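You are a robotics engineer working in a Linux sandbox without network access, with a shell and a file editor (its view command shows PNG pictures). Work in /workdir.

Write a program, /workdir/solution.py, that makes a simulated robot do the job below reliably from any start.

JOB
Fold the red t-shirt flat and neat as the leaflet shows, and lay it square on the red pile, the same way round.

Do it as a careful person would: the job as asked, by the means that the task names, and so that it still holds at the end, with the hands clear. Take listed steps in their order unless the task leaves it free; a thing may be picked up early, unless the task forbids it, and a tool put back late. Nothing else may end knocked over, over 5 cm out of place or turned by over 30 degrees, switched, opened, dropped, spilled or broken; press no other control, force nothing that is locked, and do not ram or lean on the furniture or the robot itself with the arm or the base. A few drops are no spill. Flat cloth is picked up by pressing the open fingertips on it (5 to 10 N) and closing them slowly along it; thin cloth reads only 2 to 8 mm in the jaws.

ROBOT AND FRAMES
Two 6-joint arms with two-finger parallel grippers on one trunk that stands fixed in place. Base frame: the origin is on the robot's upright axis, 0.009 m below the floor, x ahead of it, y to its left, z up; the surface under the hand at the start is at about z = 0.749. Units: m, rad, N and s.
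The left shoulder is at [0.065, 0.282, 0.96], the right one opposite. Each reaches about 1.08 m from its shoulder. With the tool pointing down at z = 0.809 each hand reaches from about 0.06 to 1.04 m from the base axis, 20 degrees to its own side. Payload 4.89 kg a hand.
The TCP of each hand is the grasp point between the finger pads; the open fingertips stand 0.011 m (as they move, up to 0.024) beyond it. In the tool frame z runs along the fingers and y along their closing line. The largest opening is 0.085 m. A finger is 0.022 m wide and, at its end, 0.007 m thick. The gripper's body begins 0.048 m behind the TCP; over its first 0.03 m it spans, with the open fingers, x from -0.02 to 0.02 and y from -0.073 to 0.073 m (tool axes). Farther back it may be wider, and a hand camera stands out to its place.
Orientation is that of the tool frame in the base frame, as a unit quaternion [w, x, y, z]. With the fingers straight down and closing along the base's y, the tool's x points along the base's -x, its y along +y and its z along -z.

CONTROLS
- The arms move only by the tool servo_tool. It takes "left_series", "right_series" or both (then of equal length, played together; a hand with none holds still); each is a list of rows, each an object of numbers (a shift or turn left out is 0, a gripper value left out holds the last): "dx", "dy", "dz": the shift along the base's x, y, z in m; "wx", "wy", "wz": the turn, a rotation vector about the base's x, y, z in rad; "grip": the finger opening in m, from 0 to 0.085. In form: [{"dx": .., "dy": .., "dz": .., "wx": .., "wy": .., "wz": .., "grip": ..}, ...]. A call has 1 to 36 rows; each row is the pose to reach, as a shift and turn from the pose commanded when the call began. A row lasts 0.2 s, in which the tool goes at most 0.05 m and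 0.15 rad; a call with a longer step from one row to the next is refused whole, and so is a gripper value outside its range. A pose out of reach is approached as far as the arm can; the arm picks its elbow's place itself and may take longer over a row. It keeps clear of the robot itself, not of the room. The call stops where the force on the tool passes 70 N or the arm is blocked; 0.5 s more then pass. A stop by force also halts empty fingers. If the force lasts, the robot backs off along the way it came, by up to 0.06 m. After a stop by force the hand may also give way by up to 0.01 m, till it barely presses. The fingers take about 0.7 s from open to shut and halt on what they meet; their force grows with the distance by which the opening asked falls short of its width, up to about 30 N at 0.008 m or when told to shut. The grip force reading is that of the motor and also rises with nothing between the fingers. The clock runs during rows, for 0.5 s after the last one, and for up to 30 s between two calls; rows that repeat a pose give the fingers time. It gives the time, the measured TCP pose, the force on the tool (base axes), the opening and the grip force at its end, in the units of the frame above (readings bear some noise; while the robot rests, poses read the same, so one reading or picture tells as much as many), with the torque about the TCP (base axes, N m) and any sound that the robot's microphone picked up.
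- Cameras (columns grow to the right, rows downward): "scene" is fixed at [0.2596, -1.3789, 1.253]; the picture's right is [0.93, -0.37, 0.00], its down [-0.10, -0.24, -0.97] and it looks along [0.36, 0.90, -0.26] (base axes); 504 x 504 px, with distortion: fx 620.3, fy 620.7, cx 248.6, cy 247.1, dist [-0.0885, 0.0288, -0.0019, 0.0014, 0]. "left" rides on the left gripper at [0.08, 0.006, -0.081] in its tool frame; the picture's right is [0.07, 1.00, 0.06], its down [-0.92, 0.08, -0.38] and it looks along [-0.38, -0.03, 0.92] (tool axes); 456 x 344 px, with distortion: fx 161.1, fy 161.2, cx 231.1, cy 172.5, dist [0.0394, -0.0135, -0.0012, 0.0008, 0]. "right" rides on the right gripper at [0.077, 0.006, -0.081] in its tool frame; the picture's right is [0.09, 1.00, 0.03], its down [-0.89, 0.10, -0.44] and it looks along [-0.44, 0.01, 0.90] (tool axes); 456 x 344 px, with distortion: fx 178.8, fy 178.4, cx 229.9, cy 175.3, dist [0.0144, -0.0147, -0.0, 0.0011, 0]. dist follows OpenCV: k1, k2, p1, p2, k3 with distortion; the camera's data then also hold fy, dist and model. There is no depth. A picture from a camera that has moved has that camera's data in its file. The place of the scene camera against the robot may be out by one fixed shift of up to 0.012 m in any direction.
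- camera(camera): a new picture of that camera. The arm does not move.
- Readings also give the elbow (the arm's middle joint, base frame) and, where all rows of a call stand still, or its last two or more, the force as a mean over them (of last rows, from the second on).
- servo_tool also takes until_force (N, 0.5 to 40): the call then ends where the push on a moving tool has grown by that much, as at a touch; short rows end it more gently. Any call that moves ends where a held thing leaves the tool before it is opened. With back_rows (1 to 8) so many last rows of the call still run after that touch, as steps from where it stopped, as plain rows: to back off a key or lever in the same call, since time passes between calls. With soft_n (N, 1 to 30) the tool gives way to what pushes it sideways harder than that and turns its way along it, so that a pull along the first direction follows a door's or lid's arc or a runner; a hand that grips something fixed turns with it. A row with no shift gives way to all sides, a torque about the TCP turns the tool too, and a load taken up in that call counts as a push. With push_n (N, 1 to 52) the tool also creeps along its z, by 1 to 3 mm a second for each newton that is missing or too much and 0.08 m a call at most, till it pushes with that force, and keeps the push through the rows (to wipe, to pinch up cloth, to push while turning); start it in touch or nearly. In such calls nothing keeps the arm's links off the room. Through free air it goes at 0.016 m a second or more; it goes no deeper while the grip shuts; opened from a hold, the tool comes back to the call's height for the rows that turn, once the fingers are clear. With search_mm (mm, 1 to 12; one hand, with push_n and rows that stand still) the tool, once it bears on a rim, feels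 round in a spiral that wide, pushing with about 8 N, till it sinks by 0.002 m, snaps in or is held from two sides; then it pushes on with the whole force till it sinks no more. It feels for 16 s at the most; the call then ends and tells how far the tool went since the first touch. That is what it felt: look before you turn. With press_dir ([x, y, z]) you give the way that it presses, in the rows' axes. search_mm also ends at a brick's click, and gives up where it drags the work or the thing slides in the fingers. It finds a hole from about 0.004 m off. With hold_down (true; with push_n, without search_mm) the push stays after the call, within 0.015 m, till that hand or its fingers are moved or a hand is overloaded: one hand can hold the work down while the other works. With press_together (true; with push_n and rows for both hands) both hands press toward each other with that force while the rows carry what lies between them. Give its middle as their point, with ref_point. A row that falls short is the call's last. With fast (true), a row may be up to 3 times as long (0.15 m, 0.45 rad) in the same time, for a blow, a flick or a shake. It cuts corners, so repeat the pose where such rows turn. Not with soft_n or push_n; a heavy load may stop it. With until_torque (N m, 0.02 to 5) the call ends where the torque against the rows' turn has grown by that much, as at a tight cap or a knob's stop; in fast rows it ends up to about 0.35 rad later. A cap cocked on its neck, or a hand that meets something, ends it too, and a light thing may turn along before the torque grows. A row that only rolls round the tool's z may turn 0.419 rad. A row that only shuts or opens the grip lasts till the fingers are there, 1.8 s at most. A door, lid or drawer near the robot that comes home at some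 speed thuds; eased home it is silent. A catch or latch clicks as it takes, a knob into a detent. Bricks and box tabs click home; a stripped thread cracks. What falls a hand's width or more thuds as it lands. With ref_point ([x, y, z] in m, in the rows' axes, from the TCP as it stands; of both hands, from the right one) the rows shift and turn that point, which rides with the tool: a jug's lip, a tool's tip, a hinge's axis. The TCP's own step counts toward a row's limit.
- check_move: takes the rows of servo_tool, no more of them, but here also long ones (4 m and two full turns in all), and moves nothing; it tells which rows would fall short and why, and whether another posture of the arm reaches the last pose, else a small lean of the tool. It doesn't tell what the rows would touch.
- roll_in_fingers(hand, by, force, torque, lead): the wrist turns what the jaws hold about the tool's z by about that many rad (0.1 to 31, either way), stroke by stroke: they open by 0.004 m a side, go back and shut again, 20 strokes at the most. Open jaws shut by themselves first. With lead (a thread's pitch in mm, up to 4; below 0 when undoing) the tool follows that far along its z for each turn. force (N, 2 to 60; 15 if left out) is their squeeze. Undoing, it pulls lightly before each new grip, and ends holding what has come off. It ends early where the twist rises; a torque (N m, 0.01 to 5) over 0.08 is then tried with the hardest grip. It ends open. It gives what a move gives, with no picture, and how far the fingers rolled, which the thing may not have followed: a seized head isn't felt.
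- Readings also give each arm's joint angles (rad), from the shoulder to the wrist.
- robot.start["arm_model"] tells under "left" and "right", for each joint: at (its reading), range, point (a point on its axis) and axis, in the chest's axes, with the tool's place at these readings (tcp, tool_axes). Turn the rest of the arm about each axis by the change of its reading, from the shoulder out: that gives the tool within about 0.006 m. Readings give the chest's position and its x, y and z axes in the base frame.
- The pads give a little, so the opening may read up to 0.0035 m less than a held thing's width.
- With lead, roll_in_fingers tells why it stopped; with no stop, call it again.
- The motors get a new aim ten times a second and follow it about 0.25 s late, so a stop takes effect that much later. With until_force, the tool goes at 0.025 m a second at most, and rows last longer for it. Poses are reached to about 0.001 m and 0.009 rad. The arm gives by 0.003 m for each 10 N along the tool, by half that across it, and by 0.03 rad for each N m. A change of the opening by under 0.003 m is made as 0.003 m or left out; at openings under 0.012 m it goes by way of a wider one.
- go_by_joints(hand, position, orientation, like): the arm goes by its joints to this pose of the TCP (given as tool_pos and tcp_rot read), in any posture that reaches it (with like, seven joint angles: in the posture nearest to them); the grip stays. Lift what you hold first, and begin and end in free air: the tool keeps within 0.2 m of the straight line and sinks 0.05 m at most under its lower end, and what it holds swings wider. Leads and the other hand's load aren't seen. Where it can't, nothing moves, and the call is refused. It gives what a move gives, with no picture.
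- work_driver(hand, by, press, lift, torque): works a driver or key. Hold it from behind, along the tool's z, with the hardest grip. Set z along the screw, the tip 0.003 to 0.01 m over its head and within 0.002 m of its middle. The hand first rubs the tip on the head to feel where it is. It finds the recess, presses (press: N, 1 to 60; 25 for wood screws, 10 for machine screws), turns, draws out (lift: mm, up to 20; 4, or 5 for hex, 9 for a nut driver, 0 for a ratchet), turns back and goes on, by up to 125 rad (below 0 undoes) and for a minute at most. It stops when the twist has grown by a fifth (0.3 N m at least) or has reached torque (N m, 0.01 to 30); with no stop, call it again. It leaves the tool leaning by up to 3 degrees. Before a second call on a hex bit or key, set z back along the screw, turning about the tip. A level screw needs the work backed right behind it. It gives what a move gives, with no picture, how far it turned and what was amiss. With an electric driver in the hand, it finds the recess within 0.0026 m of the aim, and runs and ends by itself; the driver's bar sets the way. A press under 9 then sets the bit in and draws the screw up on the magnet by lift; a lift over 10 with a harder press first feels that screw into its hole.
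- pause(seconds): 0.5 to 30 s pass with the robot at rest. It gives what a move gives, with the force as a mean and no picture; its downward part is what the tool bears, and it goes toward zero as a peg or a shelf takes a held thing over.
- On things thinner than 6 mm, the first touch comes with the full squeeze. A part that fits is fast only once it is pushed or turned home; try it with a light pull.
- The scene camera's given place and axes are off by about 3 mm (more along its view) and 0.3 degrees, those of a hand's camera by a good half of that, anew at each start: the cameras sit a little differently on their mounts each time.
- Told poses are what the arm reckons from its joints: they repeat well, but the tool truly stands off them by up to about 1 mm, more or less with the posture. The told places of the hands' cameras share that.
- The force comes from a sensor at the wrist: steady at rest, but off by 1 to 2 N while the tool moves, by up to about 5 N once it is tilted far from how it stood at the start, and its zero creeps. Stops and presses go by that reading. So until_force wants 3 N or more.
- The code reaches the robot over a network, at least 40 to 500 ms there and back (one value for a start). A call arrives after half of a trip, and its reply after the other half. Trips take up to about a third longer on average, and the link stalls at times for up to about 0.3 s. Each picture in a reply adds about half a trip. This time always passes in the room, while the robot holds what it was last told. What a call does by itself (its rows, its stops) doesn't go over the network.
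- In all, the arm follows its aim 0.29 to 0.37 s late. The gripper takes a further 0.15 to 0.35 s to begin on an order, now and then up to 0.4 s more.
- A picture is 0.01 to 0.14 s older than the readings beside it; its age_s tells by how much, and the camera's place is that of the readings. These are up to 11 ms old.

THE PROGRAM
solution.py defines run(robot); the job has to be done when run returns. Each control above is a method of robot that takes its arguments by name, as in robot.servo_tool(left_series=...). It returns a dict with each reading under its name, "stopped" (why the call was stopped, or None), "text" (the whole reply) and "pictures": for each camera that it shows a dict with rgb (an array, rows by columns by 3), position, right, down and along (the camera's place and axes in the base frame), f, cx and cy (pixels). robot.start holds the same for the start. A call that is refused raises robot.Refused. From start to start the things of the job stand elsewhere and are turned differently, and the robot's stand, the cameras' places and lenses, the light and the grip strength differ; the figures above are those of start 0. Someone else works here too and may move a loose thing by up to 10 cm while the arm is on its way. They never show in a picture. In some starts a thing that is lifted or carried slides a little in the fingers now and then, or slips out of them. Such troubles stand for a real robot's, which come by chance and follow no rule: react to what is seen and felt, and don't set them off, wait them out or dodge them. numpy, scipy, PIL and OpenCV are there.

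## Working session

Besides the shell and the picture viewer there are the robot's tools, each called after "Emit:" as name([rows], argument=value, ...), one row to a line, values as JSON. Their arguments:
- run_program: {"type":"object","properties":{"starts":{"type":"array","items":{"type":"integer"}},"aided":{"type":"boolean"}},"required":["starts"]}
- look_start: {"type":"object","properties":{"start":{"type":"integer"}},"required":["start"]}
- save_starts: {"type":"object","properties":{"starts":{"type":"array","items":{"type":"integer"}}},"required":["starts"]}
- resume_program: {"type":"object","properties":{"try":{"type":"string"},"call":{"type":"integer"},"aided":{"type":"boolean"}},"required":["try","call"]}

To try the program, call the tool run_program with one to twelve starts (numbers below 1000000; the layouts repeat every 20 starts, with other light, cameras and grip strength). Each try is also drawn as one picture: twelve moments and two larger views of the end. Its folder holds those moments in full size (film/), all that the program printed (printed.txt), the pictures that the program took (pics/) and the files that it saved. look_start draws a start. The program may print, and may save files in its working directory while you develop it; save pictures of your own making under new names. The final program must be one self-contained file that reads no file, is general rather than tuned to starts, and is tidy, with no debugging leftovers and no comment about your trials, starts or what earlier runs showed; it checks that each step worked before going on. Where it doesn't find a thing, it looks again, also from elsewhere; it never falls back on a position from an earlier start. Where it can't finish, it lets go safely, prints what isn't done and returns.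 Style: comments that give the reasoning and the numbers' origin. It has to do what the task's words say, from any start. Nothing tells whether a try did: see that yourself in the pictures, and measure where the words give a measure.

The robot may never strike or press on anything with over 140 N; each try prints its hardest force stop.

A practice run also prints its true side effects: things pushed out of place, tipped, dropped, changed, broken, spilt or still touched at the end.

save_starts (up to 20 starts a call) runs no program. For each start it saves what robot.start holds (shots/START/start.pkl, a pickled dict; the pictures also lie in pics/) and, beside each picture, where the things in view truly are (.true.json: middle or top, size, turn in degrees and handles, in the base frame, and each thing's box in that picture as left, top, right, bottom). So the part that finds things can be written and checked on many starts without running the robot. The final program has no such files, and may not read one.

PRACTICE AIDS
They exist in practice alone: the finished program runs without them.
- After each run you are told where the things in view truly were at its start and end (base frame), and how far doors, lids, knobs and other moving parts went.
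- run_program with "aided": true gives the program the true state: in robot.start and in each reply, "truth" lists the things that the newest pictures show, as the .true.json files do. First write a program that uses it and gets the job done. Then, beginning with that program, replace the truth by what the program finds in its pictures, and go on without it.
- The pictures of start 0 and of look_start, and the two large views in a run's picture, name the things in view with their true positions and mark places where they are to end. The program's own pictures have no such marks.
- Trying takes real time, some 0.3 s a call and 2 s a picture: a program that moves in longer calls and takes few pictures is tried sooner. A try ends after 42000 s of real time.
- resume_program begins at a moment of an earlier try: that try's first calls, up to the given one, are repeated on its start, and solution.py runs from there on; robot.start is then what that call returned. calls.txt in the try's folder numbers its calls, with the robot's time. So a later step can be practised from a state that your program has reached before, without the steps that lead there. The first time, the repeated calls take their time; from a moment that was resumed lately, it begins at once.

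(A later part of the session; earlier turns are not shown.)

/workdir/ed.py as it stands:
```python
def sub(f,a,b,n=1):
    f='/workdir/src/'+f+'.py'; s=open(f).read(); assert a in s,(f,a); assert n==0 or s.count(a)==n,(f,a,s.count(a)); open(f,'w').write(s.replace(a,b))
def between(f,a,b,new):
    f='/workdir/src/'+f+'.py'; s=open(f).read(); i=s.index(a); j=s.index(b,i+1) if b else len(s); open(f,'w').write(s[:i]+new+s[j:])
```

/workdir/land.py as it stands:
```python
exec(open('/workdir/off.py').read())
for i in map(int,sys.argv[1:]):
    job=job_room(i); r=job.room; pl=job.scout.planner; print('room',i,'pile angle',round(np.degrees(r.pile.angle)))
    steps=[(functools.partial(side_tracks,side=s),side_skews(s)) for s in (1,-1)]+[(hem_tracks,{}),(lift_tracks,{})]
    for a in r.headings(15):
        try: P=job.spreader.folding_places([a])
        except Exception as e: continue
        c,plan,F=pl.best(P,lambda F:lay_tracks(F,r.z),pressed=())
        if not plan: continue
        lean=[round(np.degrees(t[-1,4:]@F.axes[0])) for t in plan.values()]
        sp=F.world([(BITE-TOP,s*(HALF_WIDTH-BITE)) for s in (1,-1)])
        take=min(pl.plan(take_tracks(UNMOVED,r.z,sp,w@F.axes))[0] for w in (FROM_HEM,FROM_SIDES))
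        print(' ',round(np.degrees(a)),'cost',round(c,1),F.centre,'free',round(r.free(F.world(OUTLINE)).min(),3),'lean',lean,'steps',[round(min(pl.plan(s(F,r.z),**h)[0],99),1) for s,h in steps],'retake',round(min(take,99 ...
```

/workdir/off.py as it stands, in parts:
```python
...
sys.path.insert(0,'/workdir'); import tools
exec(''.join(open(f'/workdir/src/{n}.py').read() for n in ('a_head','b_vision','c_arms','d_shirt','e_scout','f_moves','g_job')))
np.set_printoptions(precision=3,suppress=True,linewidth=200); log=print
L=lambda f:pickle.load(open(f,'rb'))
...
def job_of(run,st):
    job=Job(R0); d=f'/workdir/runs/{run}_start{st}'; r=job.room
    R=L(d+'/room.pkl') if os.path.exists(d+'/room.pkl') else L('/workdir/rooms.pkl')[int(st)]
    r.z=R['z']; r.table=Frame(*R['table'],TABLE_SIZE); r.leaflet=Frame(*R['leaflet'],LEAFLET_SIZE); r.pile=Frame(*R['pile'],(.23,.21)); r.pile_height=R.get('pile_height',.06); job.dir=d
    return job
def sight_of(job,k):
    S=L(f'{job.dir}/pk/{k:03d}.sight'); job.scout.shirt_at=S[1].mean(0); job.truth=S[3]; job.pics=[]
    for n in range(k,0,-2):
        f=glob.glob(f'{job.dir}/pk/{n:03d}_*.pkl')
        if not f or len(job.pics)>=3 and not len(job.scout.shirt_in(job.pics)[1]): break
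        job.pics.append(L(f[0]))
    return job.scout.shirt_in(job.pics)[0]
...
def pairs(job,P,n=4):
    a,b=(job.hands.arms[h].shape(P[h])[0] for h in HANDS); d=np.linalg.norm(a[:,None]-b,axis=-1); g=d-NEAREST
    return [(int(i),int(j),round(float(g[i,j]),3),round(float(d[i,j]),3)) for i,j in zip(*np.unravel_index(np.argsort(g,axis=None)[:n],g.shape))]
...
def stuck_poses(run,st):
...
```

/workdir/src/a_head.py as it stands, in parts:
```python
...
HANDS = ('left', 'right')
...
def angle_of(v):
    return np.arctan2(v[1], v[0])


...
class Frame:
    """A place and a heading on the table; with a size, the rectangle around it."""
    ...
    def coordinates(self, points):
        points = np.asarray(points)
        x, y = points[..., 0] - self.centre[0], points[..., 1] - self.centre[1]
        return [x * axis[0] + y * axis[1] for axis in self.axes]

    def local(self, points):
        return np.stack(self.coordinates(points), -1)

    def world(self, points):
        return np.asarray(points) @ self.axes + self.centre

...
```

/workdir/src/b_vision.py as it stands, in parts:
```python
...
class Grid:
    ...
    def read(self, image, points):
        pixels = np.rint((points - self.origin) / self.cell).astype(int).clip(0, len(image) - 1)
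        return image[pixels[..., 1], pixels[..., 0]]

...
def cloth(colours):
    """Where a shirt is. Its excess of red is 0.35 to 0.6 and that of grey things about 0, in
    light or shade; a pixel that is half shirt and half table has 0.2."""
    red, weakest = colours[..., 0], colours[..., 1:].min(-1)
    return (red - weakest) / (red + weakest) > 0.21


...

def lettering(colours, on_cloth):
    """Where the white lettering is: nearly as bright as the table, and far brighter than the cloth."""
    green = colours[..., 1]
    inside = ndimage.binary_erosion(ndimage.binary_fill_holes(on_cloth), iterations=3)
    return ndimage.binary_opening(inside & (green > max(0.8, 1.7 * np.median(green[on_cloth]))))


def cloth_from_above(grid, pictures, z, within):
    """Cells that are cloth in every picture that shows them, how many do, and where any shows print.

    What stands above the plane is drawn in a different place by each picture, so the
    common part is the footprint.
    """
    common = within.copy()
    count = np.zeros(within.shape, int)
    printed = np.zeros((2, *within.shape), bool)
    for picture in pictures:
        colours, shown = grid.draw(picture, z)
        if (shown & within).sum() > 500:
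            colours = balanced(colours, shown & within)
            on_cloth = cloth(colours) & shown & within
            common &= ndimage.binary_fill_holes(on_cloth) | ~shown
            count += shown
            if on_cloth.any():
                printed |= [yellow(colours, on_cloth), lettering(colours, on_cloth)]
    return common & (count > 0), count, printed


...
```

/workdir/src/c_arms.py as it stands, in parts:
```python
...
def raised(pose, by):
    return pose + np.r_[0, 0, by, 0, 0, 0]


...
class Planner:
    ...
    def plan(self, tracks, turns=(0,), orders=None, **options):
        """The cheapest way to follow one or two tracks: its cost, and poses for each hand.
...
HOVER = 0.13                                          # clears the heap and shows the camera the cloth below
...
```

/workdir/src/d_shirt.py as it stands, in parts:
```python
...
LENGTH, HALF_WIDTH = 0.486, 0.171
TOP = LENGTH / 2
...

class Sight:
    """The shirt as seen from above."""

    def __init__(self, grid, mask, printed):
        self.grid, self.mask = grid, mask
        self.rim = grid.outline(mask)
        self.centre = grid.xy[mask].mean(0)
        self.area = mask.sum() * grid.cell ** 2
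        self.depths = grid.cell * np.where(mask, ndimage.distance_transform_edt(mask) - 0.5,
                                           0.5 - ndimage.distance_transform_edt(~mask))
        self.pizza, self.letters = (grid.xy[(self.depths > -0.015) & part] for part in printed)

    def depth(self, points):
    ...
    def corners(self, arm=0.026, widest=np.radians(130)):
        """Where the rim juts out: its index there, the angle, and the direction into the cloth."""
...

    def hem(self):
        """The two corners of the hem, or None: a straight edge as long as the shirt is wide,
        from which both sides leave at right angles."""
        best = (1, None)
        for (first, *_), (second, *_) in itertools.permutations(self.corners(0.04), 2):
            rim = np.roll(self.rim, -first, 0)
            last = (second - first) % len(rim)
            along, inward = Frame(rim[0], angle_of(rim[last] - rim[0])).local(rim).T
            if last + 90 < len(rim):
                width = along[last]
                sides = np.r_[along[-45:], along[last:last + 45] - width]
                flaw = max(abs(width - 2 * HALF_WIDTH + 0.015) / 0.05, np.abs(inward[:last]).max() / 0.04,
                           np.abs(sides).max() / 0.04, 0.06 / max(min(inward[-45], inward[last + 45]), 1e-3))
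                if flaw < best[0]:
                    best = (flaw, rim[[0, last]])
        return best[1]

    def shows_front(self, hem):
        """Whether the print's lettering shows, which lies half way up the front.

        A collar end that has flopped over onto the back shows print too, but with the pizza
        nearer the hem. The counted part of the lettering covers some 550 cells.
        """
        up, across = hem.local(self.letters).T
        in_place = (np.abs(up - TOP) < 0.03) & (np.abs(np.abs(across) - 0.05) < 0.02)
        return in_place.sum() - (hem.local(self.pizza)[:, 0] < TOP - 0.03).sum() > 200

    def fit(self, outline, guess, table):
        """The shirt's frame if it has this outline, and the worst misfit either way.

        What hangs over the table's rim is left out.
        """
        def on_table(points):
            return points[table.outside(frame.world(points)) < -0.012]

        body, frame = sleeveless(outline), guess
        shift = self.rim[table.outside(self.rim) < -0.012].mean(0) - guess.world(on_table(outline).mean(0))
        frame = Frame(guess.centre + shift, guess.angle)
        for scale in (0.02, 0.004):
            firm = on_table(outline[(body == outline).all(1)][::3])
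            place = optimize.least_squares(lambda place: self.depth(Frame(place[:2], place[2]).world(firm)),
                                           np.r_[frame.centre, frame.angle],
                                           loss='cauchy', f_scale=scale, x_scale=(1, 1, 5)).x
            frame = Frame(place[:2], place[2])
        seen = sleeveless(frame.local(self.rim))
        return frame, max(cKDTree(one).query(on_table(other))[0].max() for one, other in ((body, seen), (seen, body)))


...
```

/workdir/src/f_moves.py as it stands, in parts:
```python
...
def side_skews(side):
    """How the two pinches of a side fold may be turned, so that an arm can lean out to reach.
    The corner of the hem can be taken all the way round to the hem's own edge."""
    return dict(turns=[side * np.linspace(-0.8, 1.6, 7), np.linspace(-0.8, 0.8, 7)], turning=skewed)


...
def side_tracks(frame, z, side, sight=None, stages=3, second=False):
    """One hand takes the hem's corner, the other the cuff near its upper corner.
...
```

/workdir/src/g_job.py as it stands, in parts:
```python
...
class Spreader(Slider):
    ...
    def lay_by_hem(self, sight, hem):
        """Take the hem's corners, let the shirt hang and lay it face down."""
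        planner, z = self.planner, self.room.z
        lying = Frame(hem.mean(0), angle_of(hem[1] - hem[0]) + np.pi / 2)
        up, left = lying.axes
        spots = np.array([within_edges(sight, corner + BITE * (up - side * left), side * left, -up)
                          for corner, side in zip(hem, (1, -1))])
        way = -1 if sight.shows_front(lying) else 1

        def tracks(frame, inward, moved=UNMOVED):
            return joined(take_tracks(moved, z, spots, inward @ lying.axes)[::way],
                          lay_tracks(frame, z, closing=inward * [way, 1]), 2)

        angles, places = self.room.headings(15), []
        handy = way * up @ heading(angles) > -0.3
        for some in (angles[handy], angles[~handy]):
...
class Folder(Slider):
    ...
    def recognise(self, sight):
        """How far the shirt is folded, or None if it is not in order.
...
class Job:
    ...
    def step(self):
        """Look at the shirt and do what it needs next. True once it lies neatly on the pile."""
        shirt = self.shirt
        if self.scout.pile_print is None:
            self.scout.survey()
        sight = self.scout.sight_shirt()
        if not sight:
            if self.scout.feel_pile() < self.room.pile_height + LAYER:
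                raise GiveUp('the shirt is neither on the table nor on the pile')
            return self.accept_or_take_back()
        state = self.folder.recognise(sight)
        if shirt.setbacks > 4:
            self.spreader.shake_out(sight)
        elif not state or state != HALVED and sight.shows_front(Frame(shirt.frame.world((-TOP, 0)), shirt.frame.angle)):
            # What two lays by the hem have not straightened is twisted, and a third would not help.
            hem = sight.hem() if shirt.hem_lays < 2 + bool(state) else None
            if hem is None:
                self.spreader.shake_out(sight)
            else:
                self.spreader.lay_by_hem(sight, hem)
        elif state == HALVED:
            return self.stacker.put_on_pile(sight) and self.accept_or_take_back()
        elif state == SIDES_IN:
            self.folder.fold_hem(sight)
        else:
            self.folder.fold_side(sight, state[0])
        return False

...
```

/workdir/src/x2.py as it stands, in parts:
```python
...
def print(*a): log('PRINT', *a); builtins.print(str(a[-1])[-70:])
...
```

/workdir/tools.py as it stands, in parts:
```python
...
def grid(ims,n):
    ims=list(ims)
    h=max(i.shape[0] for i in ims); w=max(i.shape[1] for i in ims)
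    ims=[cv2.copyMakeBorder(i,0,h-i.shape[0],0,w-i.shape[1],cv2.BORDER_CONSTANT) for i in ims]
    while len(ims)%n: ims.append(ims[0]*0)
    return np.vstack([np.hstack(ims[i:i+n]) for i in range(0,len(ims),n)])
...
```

View /workdir/v/a.png

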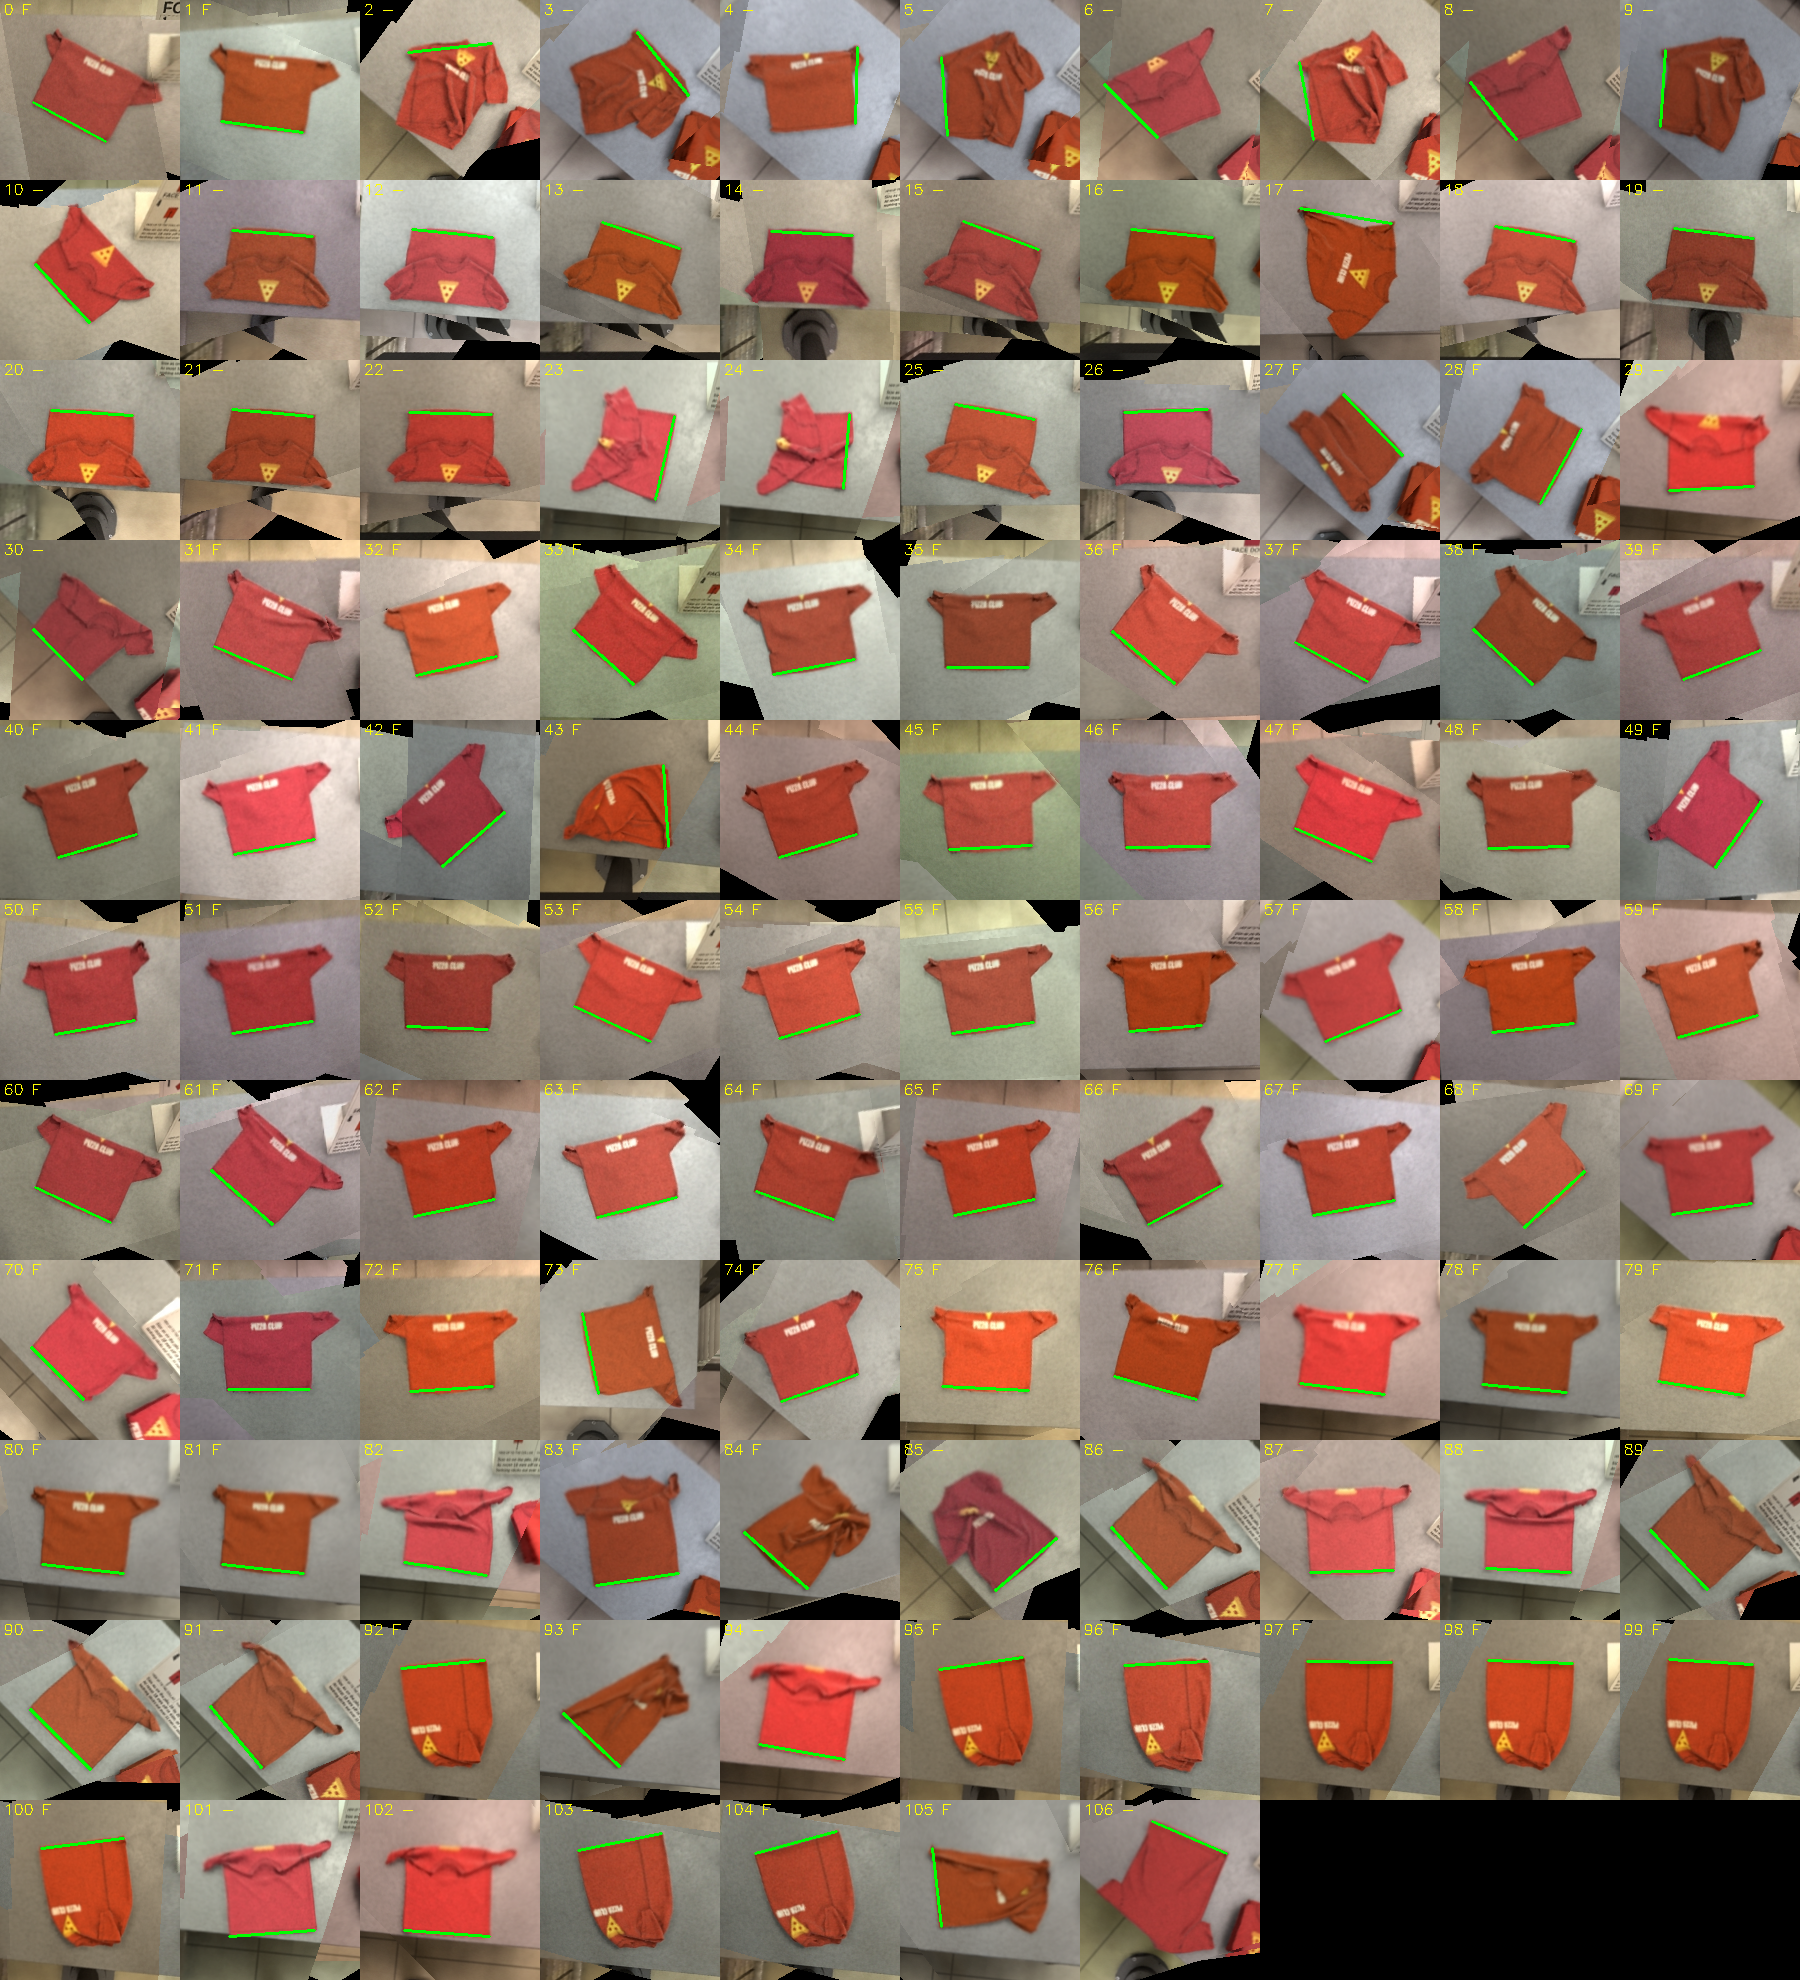

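```bash
cd /workdir && cat > t1_.py <<'EOF'
from ed import *
sub('d_shirt', """        self.pizza, self.letters = (grid.xy[(self.depths > -0.015) & part] for part in printed)
""", """        pizza, bright = printed & (self.depths > -0.015)
        self.pizza, self.letters = grid.xy[pizza], grid.xy[bright & ~ndimage.binary_dilation(pizza, iterations=5)]
""")
sub('b_vision', '''def lettering(colours, on_cloth):
    """Where the white lettering is: nearly as bright as the table, and far brighter than the cloth."""
''', '''def pale(colours, on_cloth):
    """Where lettering and cheese are: nearly as bright as the table, and far brighter than the cloth."""
''')
sub('b_vision','lettering(colours, on_cloth)]','pale(colours, on_cloth)]')
between('d_shirt','    def hem(self):','    def fit(self, outline', '''    def hem(self):
        """The two corners of the hem, or None: a straight edge as long as the shirt is wide,
        from which both sides leave at right angles."""
        best = (1, None)
        for (first, *_), (second, *_) in itertools.permutations(self.corners(0.04), 2):
            rim = np.roll(self.rim, -first, 0)
            last = (second - first) % len(rim)
            edge = Frame(rim[0], angle_of(rim[last] - rim[0]))
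            along, inward = edge.coordinates(rim)
            # Seen from the true hem, the shirt ends 0.15 m beyond the pizza at most.
            beyond = inward.max() - np.median(edge.coordinates(self.pizza)[1]) if len(self.pizza) > SPECK else 0
            if last + 90 < len(rim) and beyond < 0.185:
                width = along[last]
                sides = np.r_[along[-45:], along[last:last + 45] - width]
                flaw = max(abs(width - 2 * HALF_WIDTH + 0.015) / 0.05, np.abs(inward[:last]).max() / 0.04,
                           np.abs(sides).max() / 0.04, 0.06 / max(min(inward[-45], inward[last + 45]), 1e-3))
                if flaw < best[0]:
                    best = (flaw, rim[[0, last]])
        return best[1]

    def shows_front(self, up):
        """Whether the front lies on top at the hem, from which `up` points away.

        A collar end that has flopped over onto the back may show the lettering too, but with
        the pizza nearer the hem.
        """
        return len(self.letters) > SPECK and (self.pizza @ up < np.median(self.letters @ up)).sum() < 4 * SPECK

''')
sub('d_shirt','''class Sight:
''','''SPECK = 150                    # cells; the pizza covers some 1400 and the lettering 1100


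class Sight:
''')
sub('g_job','sight.shows_front(lying)','sight.shows_front(up)')
sub('g_job','sight.shows_front(Frame(shirt.frame.world((-TOP, 0)), shirt.frame.angle))','sight.shows_front(shirt.frame.axes[0])')
EOF
cat ed.py; python3 t1_.py; sed -n 100,112p src/d_shirt.py
cat > /tmp/a.py <<'EOF'
exec(open('/workdir/off.py').read())
H=L('hems0.pkl')+L('hems1.pkl'); N=[[],[]]; B=[]
for h in H:
    s=Sight.__new__(Sight); vars(s).update({k:h[k] for k in ('rim','pizza','letters')}); e=h['hem']; F=Frame(e.mean(0),angle_of(e[1]-e[0])+np.pi/2)
    up, across = F.local(s.letters).T
    old=((np.abs(up - TOP) < 0.03) & (np.abs(np.abs(across) - 0.05) < 0.02)).sum() - (F.local(s.pizza)[:, 0] < TOP - 0.03).sum() > 200
    if len(s.pizza) and len(s.letters): s.letters=s.letters[cKDTree(s.pizza).query(s.letters,p=1)[0]>.0101]
    new=s.shows_front(F.axes[0]); e2=s.hem(); N[int(old)].append(len(s.letters))
    if len(s.pizza)>SPECK: B.append(round(F.local(s.rim)[:,0].max()-np.median(F.local(s.pizza)[:,0]),3))
    if new!=old or e2 is None or np.abs(e2-e).max()>.001: print(h['name'],old,new,len(s.letters),len(s.pizza),None if e2 is None else np.abs(e2-e).max())
print(np.sort(N[0])[-20:],np.sort(N[1])[:12],np.sort(B)[-20:])
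EOF
python3 /tmp/a.py
```

```text
def sub(f,a,b,n=1):
    f='/workdir/src/'+f+'.py'; s=open(f).read(); assert a in s,(f,a); assert n==0 or s.count(a)==n,(f,a,s.count(a)); open(f,'w').write(s.replace(a,b))
def between(f,a,b,new):
    f='/workdir/src/'+f+'.py'; s=open(f).read(); i=s.index(a); j=s.index(b,i+1) if b else len(s); open(f,'w').write(s[:i]+new+s[j:])
                if flaw < best[0]:
                    best = (flaw, rim[[0, last]])
        return best[1]

    def shows_front(self, up):
        """Whether the front lies on top at the hem, from which `up` points away.

        A collar end that has flopped over onto the back may show the lettering too, but with
        the pizza nearer the hem.
        """
        return len(self.letters) > SPECK and (self.pizza @ up < np.median(self.letters @ up)).sum() < 4 * SPECK

    def fit(self, outline, guess, table):
040/18:271 False False 0 1115 None
040/18:303 False False 0 852 None
048/627:40 False True 624 1305 None
048/627:54 False False 610 1212 None
048/638:220 False True 448 972 0.0
025/212:182 False True 863 1451 0.0
028/207:42 False True 1043 1182 None
028/207:56 False False 1024 1058 None
028/207:70 False True 886 1053 None
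028/207:105 False True 921 350 0.3318763823023333
040/28:120 False True 904 1101 None
[   0    0    0    0    0    0    0    0    0    0    0  448  610  624  863  886  904  921 1024 1043] [226 372 467 797 815 871 874 880 898 898 913 916] [0.128 0.13  0.131 0.132 0.132 0.134 0.135 0.137 0.139 0.14  0.144 0.196 0.199 0.2   0.227 0.235 0.257 0.264 0.353 0.355]
```

```bash
cd /workdir && sed -e 's/r.headings(15)/np.radians(np.r_[95:170:5,225:270:5])/' -e 's/^for i in/Room.spots=lambda self,margin:(lambda s:s[self.free(s)>margin])(self.table.world(lattice(*(np.arange(-z\/2,z\/2,0.015) for z in TABLE_SIZE))))\nfor i in/' land.py > land2.py; export OMP_NUM_THREADS=1; (timeout 560 python3 -u land2.py 627 207 7 > /tmp/l1 2>&1 & timeout 560 python3 -u land2.py 638 615 247 > /tmp/l2 2>&1; wait); cat /tmp/l1 /tmp/l2 | sed 's/np.float64//g' | awk '$1=="room" || $3<42'
```

```text
room 627 pile angle -25
  110 cost 33.9 [ 0.815 -0.08 ] free -0.02 lean [-33, 9] steps [(4.4), (7.8), 99, (3.5)] retake 99
  115 cost 34.1 [ 0.803 -0.071] free -0.033 lean [-33, 7] steps [(4.2), (6.4), 99, (3.9)] retake 99
  120 cost 33.1 [ 0.782 -0.073] free -0.053 lean [-45, 5] steps [(4.1), (5.1), 99, (4.2)] retake 99
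  125 cost 30.4 [ 0.761 -0.075] free -0.07 lean [-31, 10] steps [(3.9), (3.5), 99, (1.9)] retake 99
  130 cost 29.0 [ 0.751 -0.087] free -0.071 lean [-46, 1] steps [(3.3), (3.5), 99, (1.6)] retake 99
  135 cost 27.2 [ 0.741 -0.099] free -0.069 lean [-46, -2] steps [(1.8), (3.3), 99, (1.5)] retake 99
  140 cost 24.8 [ 0.72  -0.101] free -0.081 lean [3, -45] steps [(1.9), (2.2), 99, (0.2)] retake 99
  145 cost 24.2 [ 0.701 -0.124] free -0.084 lean [5, -46] steps [(1.9), (1.4), 99, (0.5)] retake 6.7
  150 cost 25.4 [ 0.741 -0.099] free -0.07 lean [6, -46] steps [(3.4), (3.5), 99, (0.2)] retake 10.0
  155 cost 27.9 [ 0.76  -0.076] free -0.07 lean [13, -46] steps [(4.7), (5.1), 99, (0.2)] retake 6.6
  160 cost 33.3 [ 0.781 -0.074] free -0.053 lean [3, -46] steps [(8.8), (7.7), 99, (0.3)] retake 9.5
  235 cost 38.0 [ 0.818 -0.127] free 0.002 lean [-48, 24] steps [99, (1.1), 99, (0.7)] retake 99
  240 cost 36.9 [ 0.797 -0.13 ] free 0.001 lean [-35, 24] steps [99, (1.3), 99, (0.5)] retake 99
  245 cost 24.6 [ 0.786 -0.12 ] free -0.001 lean [-26, 24] steps [(11.7), (1.0), 99, (0.6)] retake 14.1
  250 cost 26.6 [ 0.798 -0.13 ] free -0.001 lean [-24, 24] steps [(13.3), (0.3), 99, (1.2)] retake 5.1
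room 207 pile angle -25
  110 cost 36.8 [ 0.823 -0.147] free -0.02 lean [-54, 6] steps [(4.5), (9.2), 99, (3.8)] retake 99
  115 cost 36.8 [ 0.812 -0.137] free -0.034 lean [-56, 5] steps [(4.2), (7.1), 99, (5.4)] retake 99
  120 cost 36.1 [ 0.81  -0.116] free -0.053 lean [-57, 3] steps [(2.6), (5.9), 99, (6.6)] retake 99
  125 cost 36.1 [ 0.798 -0.107] free -0.07 lean [-58, 2] steps [(1.7), (5.1), 99, (7.2)] retake 99
  130 cost 37.9 [ 0.786 -0.098] free -0.086 lean [-58, 0] steps [(1.2), (4.7), 99, (6.8)] retake 99
  135 cost 39.1 [ 0.744 -0.102] free -0.114 lean [-46, -2] steps [(2.1), (3.4), 99, (1.8)] retake 99
  140 cost 37.5 [ 0.696 -0.159] free -0.111 lean [15, -58] steps [(4.5), (1.2), 99, (1.3)] retake 99
  145 cost 33.6 [ 0.695 -0.16 ] free -0.114 lean [15, -46] steps [(2.4), (1.8), 99, (0.2)] retake 99
  150 cost 30.9 [ 0.697 -0.181] free -0.1 lean [6, -46] steps [(2.2), (2.6), 99, (0.9)] retake 10.6
  155 cost 31.6 [ 0.737 -0.156] free -0.085 lean [13, -58] steps [(3.6), (4.6), 99, (2.1)] retake 9.7
  225 cost 39.2 [ 0.838 -0.203] free -0.004 lean [-39, 23] steps [99, (3.1), 99, (0.6)] retake 99
  230 cost 37.5 [ 0.838 -0.203] free 0.006 lean [-37, 17] steps [99, (1.5), 99, (0.9)] retake 99
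  235 cost 37.1 [ 0.838 -0.204] free 0.018 lean [-35, 24] steps [99, (1.5), 99, (1.0)] retake 99
  240 cost 37.3 [ 0.827 -0.194] free 0.017 lean [-33, 24] steps [99, (1.0), 99, (1.1)] retake 99
  245 cost 36.1 [ 0.806 -0.196] free 0.014 lean [-20, 24] steps [99, (0.7), 99, (1.0)] retake 99
  250 cost 28.9 [ 0.795 -0.187] free -0.017 lean [-18, 24] steps [(12.0), (2.6), 99, (1.1)] retake 14.1
  255 cost 36.1 [ 0.806 -0.196] free -0.015 lean [-16, 24] steps [(13.1), (1.5), 99, (1.5)] retake 5.4
room 7 pile angle -23
  105 cost 33.8 [ 0.827 -0.17 ] free -0.018 lean [-53, 5] steps [(1.4), (11.0), 99, (3.2)] retake 99
  110 cost 35.4 [ 0.834 -0.138] free -0.02 lean [-54, 7] steps [(1.8), (10.3), 99, (4.0)] retake 99
  115 cost 38.4 [ 0.832 -0.117] free -0.033 lean [-55, 5] steps [(1.7), (9.2), 99, (6.5)] retake 99
  125 cost 33.4 [ 0.749 -0.146] free -0.085 lean [-58, 10] steps [(2.9), (2.2), 99, (4.6)] retake 99
  130 cost 37.8 [ 0.738 -0.137] free -0.101 lean [-58, 8] steps [(2.2), (2.1), 99, (5.0)] retake 99
  135 cost 37.0 [ 0.716 -0.139] free -0.114 lean [-58, 7] steps [(1.1), (1.7), 99, (2.1)] retake 99
  140 cost 34.9 [ 0.666 -0.176] free -0.126 lean [24, -46] steps [(1.2), (0.3), 99, (0.2)] retake 10.3
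  145 cost 30.9 [ 0.668 -0.197] free -0.114 lean [24, -46] steps [(0.9), (0.8), 99, (0.3)] retake 10.0
  150 cost 28.6 [ 0.67  -0.218] free -0.1 lean [16, -46] steps [(1.6), (1.5), 99, (0.6)] retake 9.7
  155 cost 28.0 [ 0.691 -0.216] free -0.085 lean [24, -45] steps [(3.8), (3.1), 99, (0.8)] retake 9.7
  160 cost 29.5 [ 0.741 -0.18 ] free -0.068 lean [13, -57] steps [(3.3), (5.2), 99, (1.6)] retake 9.7
  225 cost 35.9 [ 0.803 -0.273] free 0.01 lean [-25, 30] steps [99, (1.8), 99, (0.7)] retake 8.5
  230 cost 35.7 [ 0.813 -0.261] free 0.02 lean [-23, 17] steps [99, (1.5), 99, (0.8)] retake 99
  235 cost 35.4 [ 0.811 -0.24 ] free 0.017 lean [-22, 24] steps [99, (1.0), 99, (0.8)] retake 99
  240 cost 35.4 [ 0.781 -0.254] free 0.016 lean [-9, 24] steps [99, (0.7), 99, (1.0)] retake 6.2
  245 cost 24.3 [ 0.739 -0.258] free -0.001 lean [-8, 24] steps [(10.9), (1.4), (9.4), (1.1)] retake 1.7
  250 cost 24.3 [ 0.75  -0.268] free -0.001 lean [-6, 24] steps [(10.2), (0.4), 99, (1.5)] retake 1.8
  255 cost 26.4 [ 0.77  -0.245] free -0.015 lean [-5, 24] steps [(9.8), (1.3), (8.4), (1.6)] retake 3.4
  260 cost 39.2 [ 0.808 -0.199] free -0.027 lean [-13, 24] steps [(11.7), (3.1), 99, (1.7)] retake 99
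room 638 pile angle -53
  115 cost 33.2 [ 0.781 -0.02 ] free -0.069 lean [-30, -10] steps [(3.3), (5.6), 99, (1.4)] retake 99
  120 cost 30.3 [ 0.749 -0.03 ] free -0.086 lean [-31, -12] steps [(3.0), (3.6), 99, (0.4)] retake 99
  125 cost 31.0 [ 0.738 -0.019] free -0.1 lean [1, -41] steps [(1.4), (3.6), 99, (0.3)] retake 99
  130 cost 30.2 [ 0.727 -0.03 ] free -0.098 lean [-13, -43] steps [(1.1), (3.6), 99, (0.3)] retake 10.0
  135 cost 32.7 [ 0.706 -0.029] free -0.112 lean [-11, -30] steps [(1.4), (3.3), 99, (0.3)] retake 4.9
  145 cost 41.8 [ 0.77 -0.01] free -0.085 lean [-7, -45] steps [(9.3), (11.2), 99, (0.2)] retake 99
room 615 pile angle -66
  115 cost 32.4 [0.773 0.063] free -0.069 lean [6, -35] steps [(3.4), (9.6), 99, (0.9)] retake 99
  120 cost 29.4 [0.741 0.053] free -0.085 lean [8, -25] steps [(3.3), (5.0), 99, (0.7)] retake 11.5
  125 cost 27.0 [0.719 0.032] free -0.085 lean [1, -27] steps [(1.7), (3.8), 99, (1.5)] retake 99
  130 cost 26.2 [0.73  0.043] free -0.083 lean [-13, -28] steps [(0.7), (5.2), 99, (0.8)] retake 4.7
  135 cost 29.1 [0.698 0.033] free -0.096 lean [-11, -30] steps [(1.0), (3.6), 99, (1.5)] retake 2.8
  140 cost 35.7 [0.687 0.043] free -0.114 lean [-9, -15] steps [(1.4), (5.4), 99, (1.2)] retake 1.8
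room 247 pile angle -23
```

```bash
cd /workdir && cat > /tmp/a.py <<'EOF'
exec(open('/workdir/off.py').read())
job=job_of('048',629); s=sight_of(job,69); job.shirt.laid_by='hem'; job.shirt.frame=Frame([0.618,0.112],np.radians(160.3)); st=job.folder.recognise(s); print(st)
side=-st[0][0]; c,plan=job.scout.planner.plan(side_tracks(job.shirt.frame,job.room.z,side,s,7,True),**side_skews(side)); print(c); print(plan)
print([pairs(job,{h:plan[h][k] for h in HANDS},1) for k in range(7)])
c,above=job.scout.planner.plan([[raised(t[0],HOVER)] for t in plan.values()],pressed=(),orders=[tuple(plan)],held=True); print(c,above,pairs(job,{h:above[h][0] for h in HANDS}))
for P in stuck_poses('048',629): print(P,pairs(job,P))
EOF
python3 /tmp/a.py; sed -n 70,80p runs/048_start629/calls.txt | cut -c1-220; grep -A8 '^sight 69' runs/048_start629/log.txt | cut -c1-250
```

```text
((1,), False)
3.3864134091967917
{'left': array([[ 0.876,  0.194,  0.751, -0.368,  0.105, -0.116],
       [ 0.866,  0.168,  0.771, -0.368,  0.101, -0.104],
       [ 0.86 ,  0.152,  0.786, -0.368,  0.243,  0.067],
       [ 0.852,  0.131,  0.793, -0.368,  0.279,  0.162],
       [ 0.844,  0.109,  0.791, -0.368,  0.316,  0.257],
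       [ 0.837,  0.093,  0.78 , -0.368,  0.353,  0.352],
       [ 0.835,  0.087,  0.765, -0.368,  0.389,  0.447]]), 'right': array([[ 0.542,  0.357,  0.751,  3.307,  0.149, -0.046],
       [ 0.542,  0.325,  0.785,  3.235,  0.246,  0.095],
       [ 0.531,  0.296,  0.81 ,  3.04 ,  0.138,  0.389],
       [ 0.516,  0.257,  0.821,  2.773,  0.175,  0.484],
       [ 0.501,  0.218,  0.815,  2.507,  0.147,  0.38 ],
       [ 0.49 ,  0.19 ,  0.794,  2.311,  0.183,  0.475],
       [ 0.486,  0.179,  0.765,  2.24 ,  0.22 ,  0.57 ]])}
[[(6, 10, 0.009, 0.119)], [(2, 9, 0.021, 0.171)], [(6, 10, 0.044, 0.154)], [(3, 10, 0.051, 0.211)], [(3, 10, 0.037, 0.197)], [(3, 10, 0.055, 0.215)], [(3, 10, 0.077, 0.237)]]
0.35137619372396833 {'left': array([[ 0.876,  0.194,  0.881, -0.368,  0.17 , -0.315]]), 'right': array([[0.542, 0.357, 0.881, 3.307, 0.014, 0.369]])} [(3, 9, 0.044, 0.204), (3, 10, 0.051, 0.211), (6, 10, 0.053, 0.163), (2, 9, 0.075, 0.225)]
{'left': array([ 0.765,  0.214,  1.337, -0.331,  0.408, -0.147]), 'right': array([ 0.756, -0.344,  1.319,  0.267,  0.282, -0.096])} [(3, 3, 0.403, 0.573), (3, 2, 0.423, 0.583), (0, 0, 0.423, 0.573), (1, 1, 0.423, 0.573)]
{'left': array([ 0.883,  0.191,  0.822, -0.003,  0.159, -0.19 ]), 'right': array([ 0.548,  0.351,  0.805, -2.82 ,  0.183,  0.101])} [(6, 10, 0.015, 0.125), (3, 9, 0.026, 0.186), (5, 10, 0.029, 0.139), (2, 9, 0.033, 0.183)]
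{'left': array([ 0.886,  0.186,  0.847, -0.402,  0.136, -0.243]), 'right': array([ 0.545,  0.352,  0.834, -3.087,  0.128,  0.159])} [(3, 9, 0.007, 0.167), (6, 10, 0.014, 0.124), (5, 10, 0.025, 0.135), (3, 10, 0.026, 0.186)]
{'left': array([ 0.881,  0.193,  0.839, -0.003,  0.185, -0.204]), 'right': array([ 0.545,  0.352,  0.829, -3.087,  0.134,  0.138])} [(6, 10, 0.005, 0.115), (3, 9, 0.02, 0.18), (5, 10, 0.029, 0.139), (2, 9, 0.038, 0.188)]
{'left': array([ 0.886,  0.187,  0.837, -0.405,  0.197, -0.316]), 'right': array([ 0.546,  0.351,  0.818, -3.092,  0.147,  0.092])} [(6, 10, 0.011, 0.121), (3, 9, 0.022, 0.182), (5, 10, 0.033, 0.143), (2, 9, 0.034, 0.184)]
{'left': array([ 0.886,  0.186,  0.811, -0.407,  0.178, -0.264]), 'right': array([ 0.546,  0.351,  0.792, -2.82 ,  0.195,  0.048])} [(6, 10, 0.017, 0.127), (2, 9, 0.028, 0.178), (3, 9, 0.029, 0.189), (5, 10, 0.03, 0.14)]
70 209.8 s servo_tool
71 210.0 s camera
72 210.4 s camera
73 213.5 s servo_tool
74 213.7 s camera
75 213.9 s camera
76 214.2 s camera
77 222.5 s servo_tool
78 225.5 s servo_tool
79 225.7 s camera
80 228.8 s servo_tool
sight 69 [0.634 0.149] 0.1289
fit [0.486 0.367] 0.015 [0.618 0.112] 160.3
fit [0.486 0.367] 0.048 [0.642 0.182] 161.2
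>> fold_side cpu=94
#73 [1780 t=213.5 +3.7] press l:[0.866 0.198 0.835] F[-0.2 0.1 0.6] w0.0439 g0.0 r:[0.54 0.353 0.831] F[-0.1 -0.6 0.0] w0.0446 g0.0 
PRINT Trying again: a hand fell short by 0.065 m
>> put_down cpu=95
sight 83 [0.632 0.151] 0.1294
fit [0.486 0.367] 0.013 [0.616 0.113] 160.5
```

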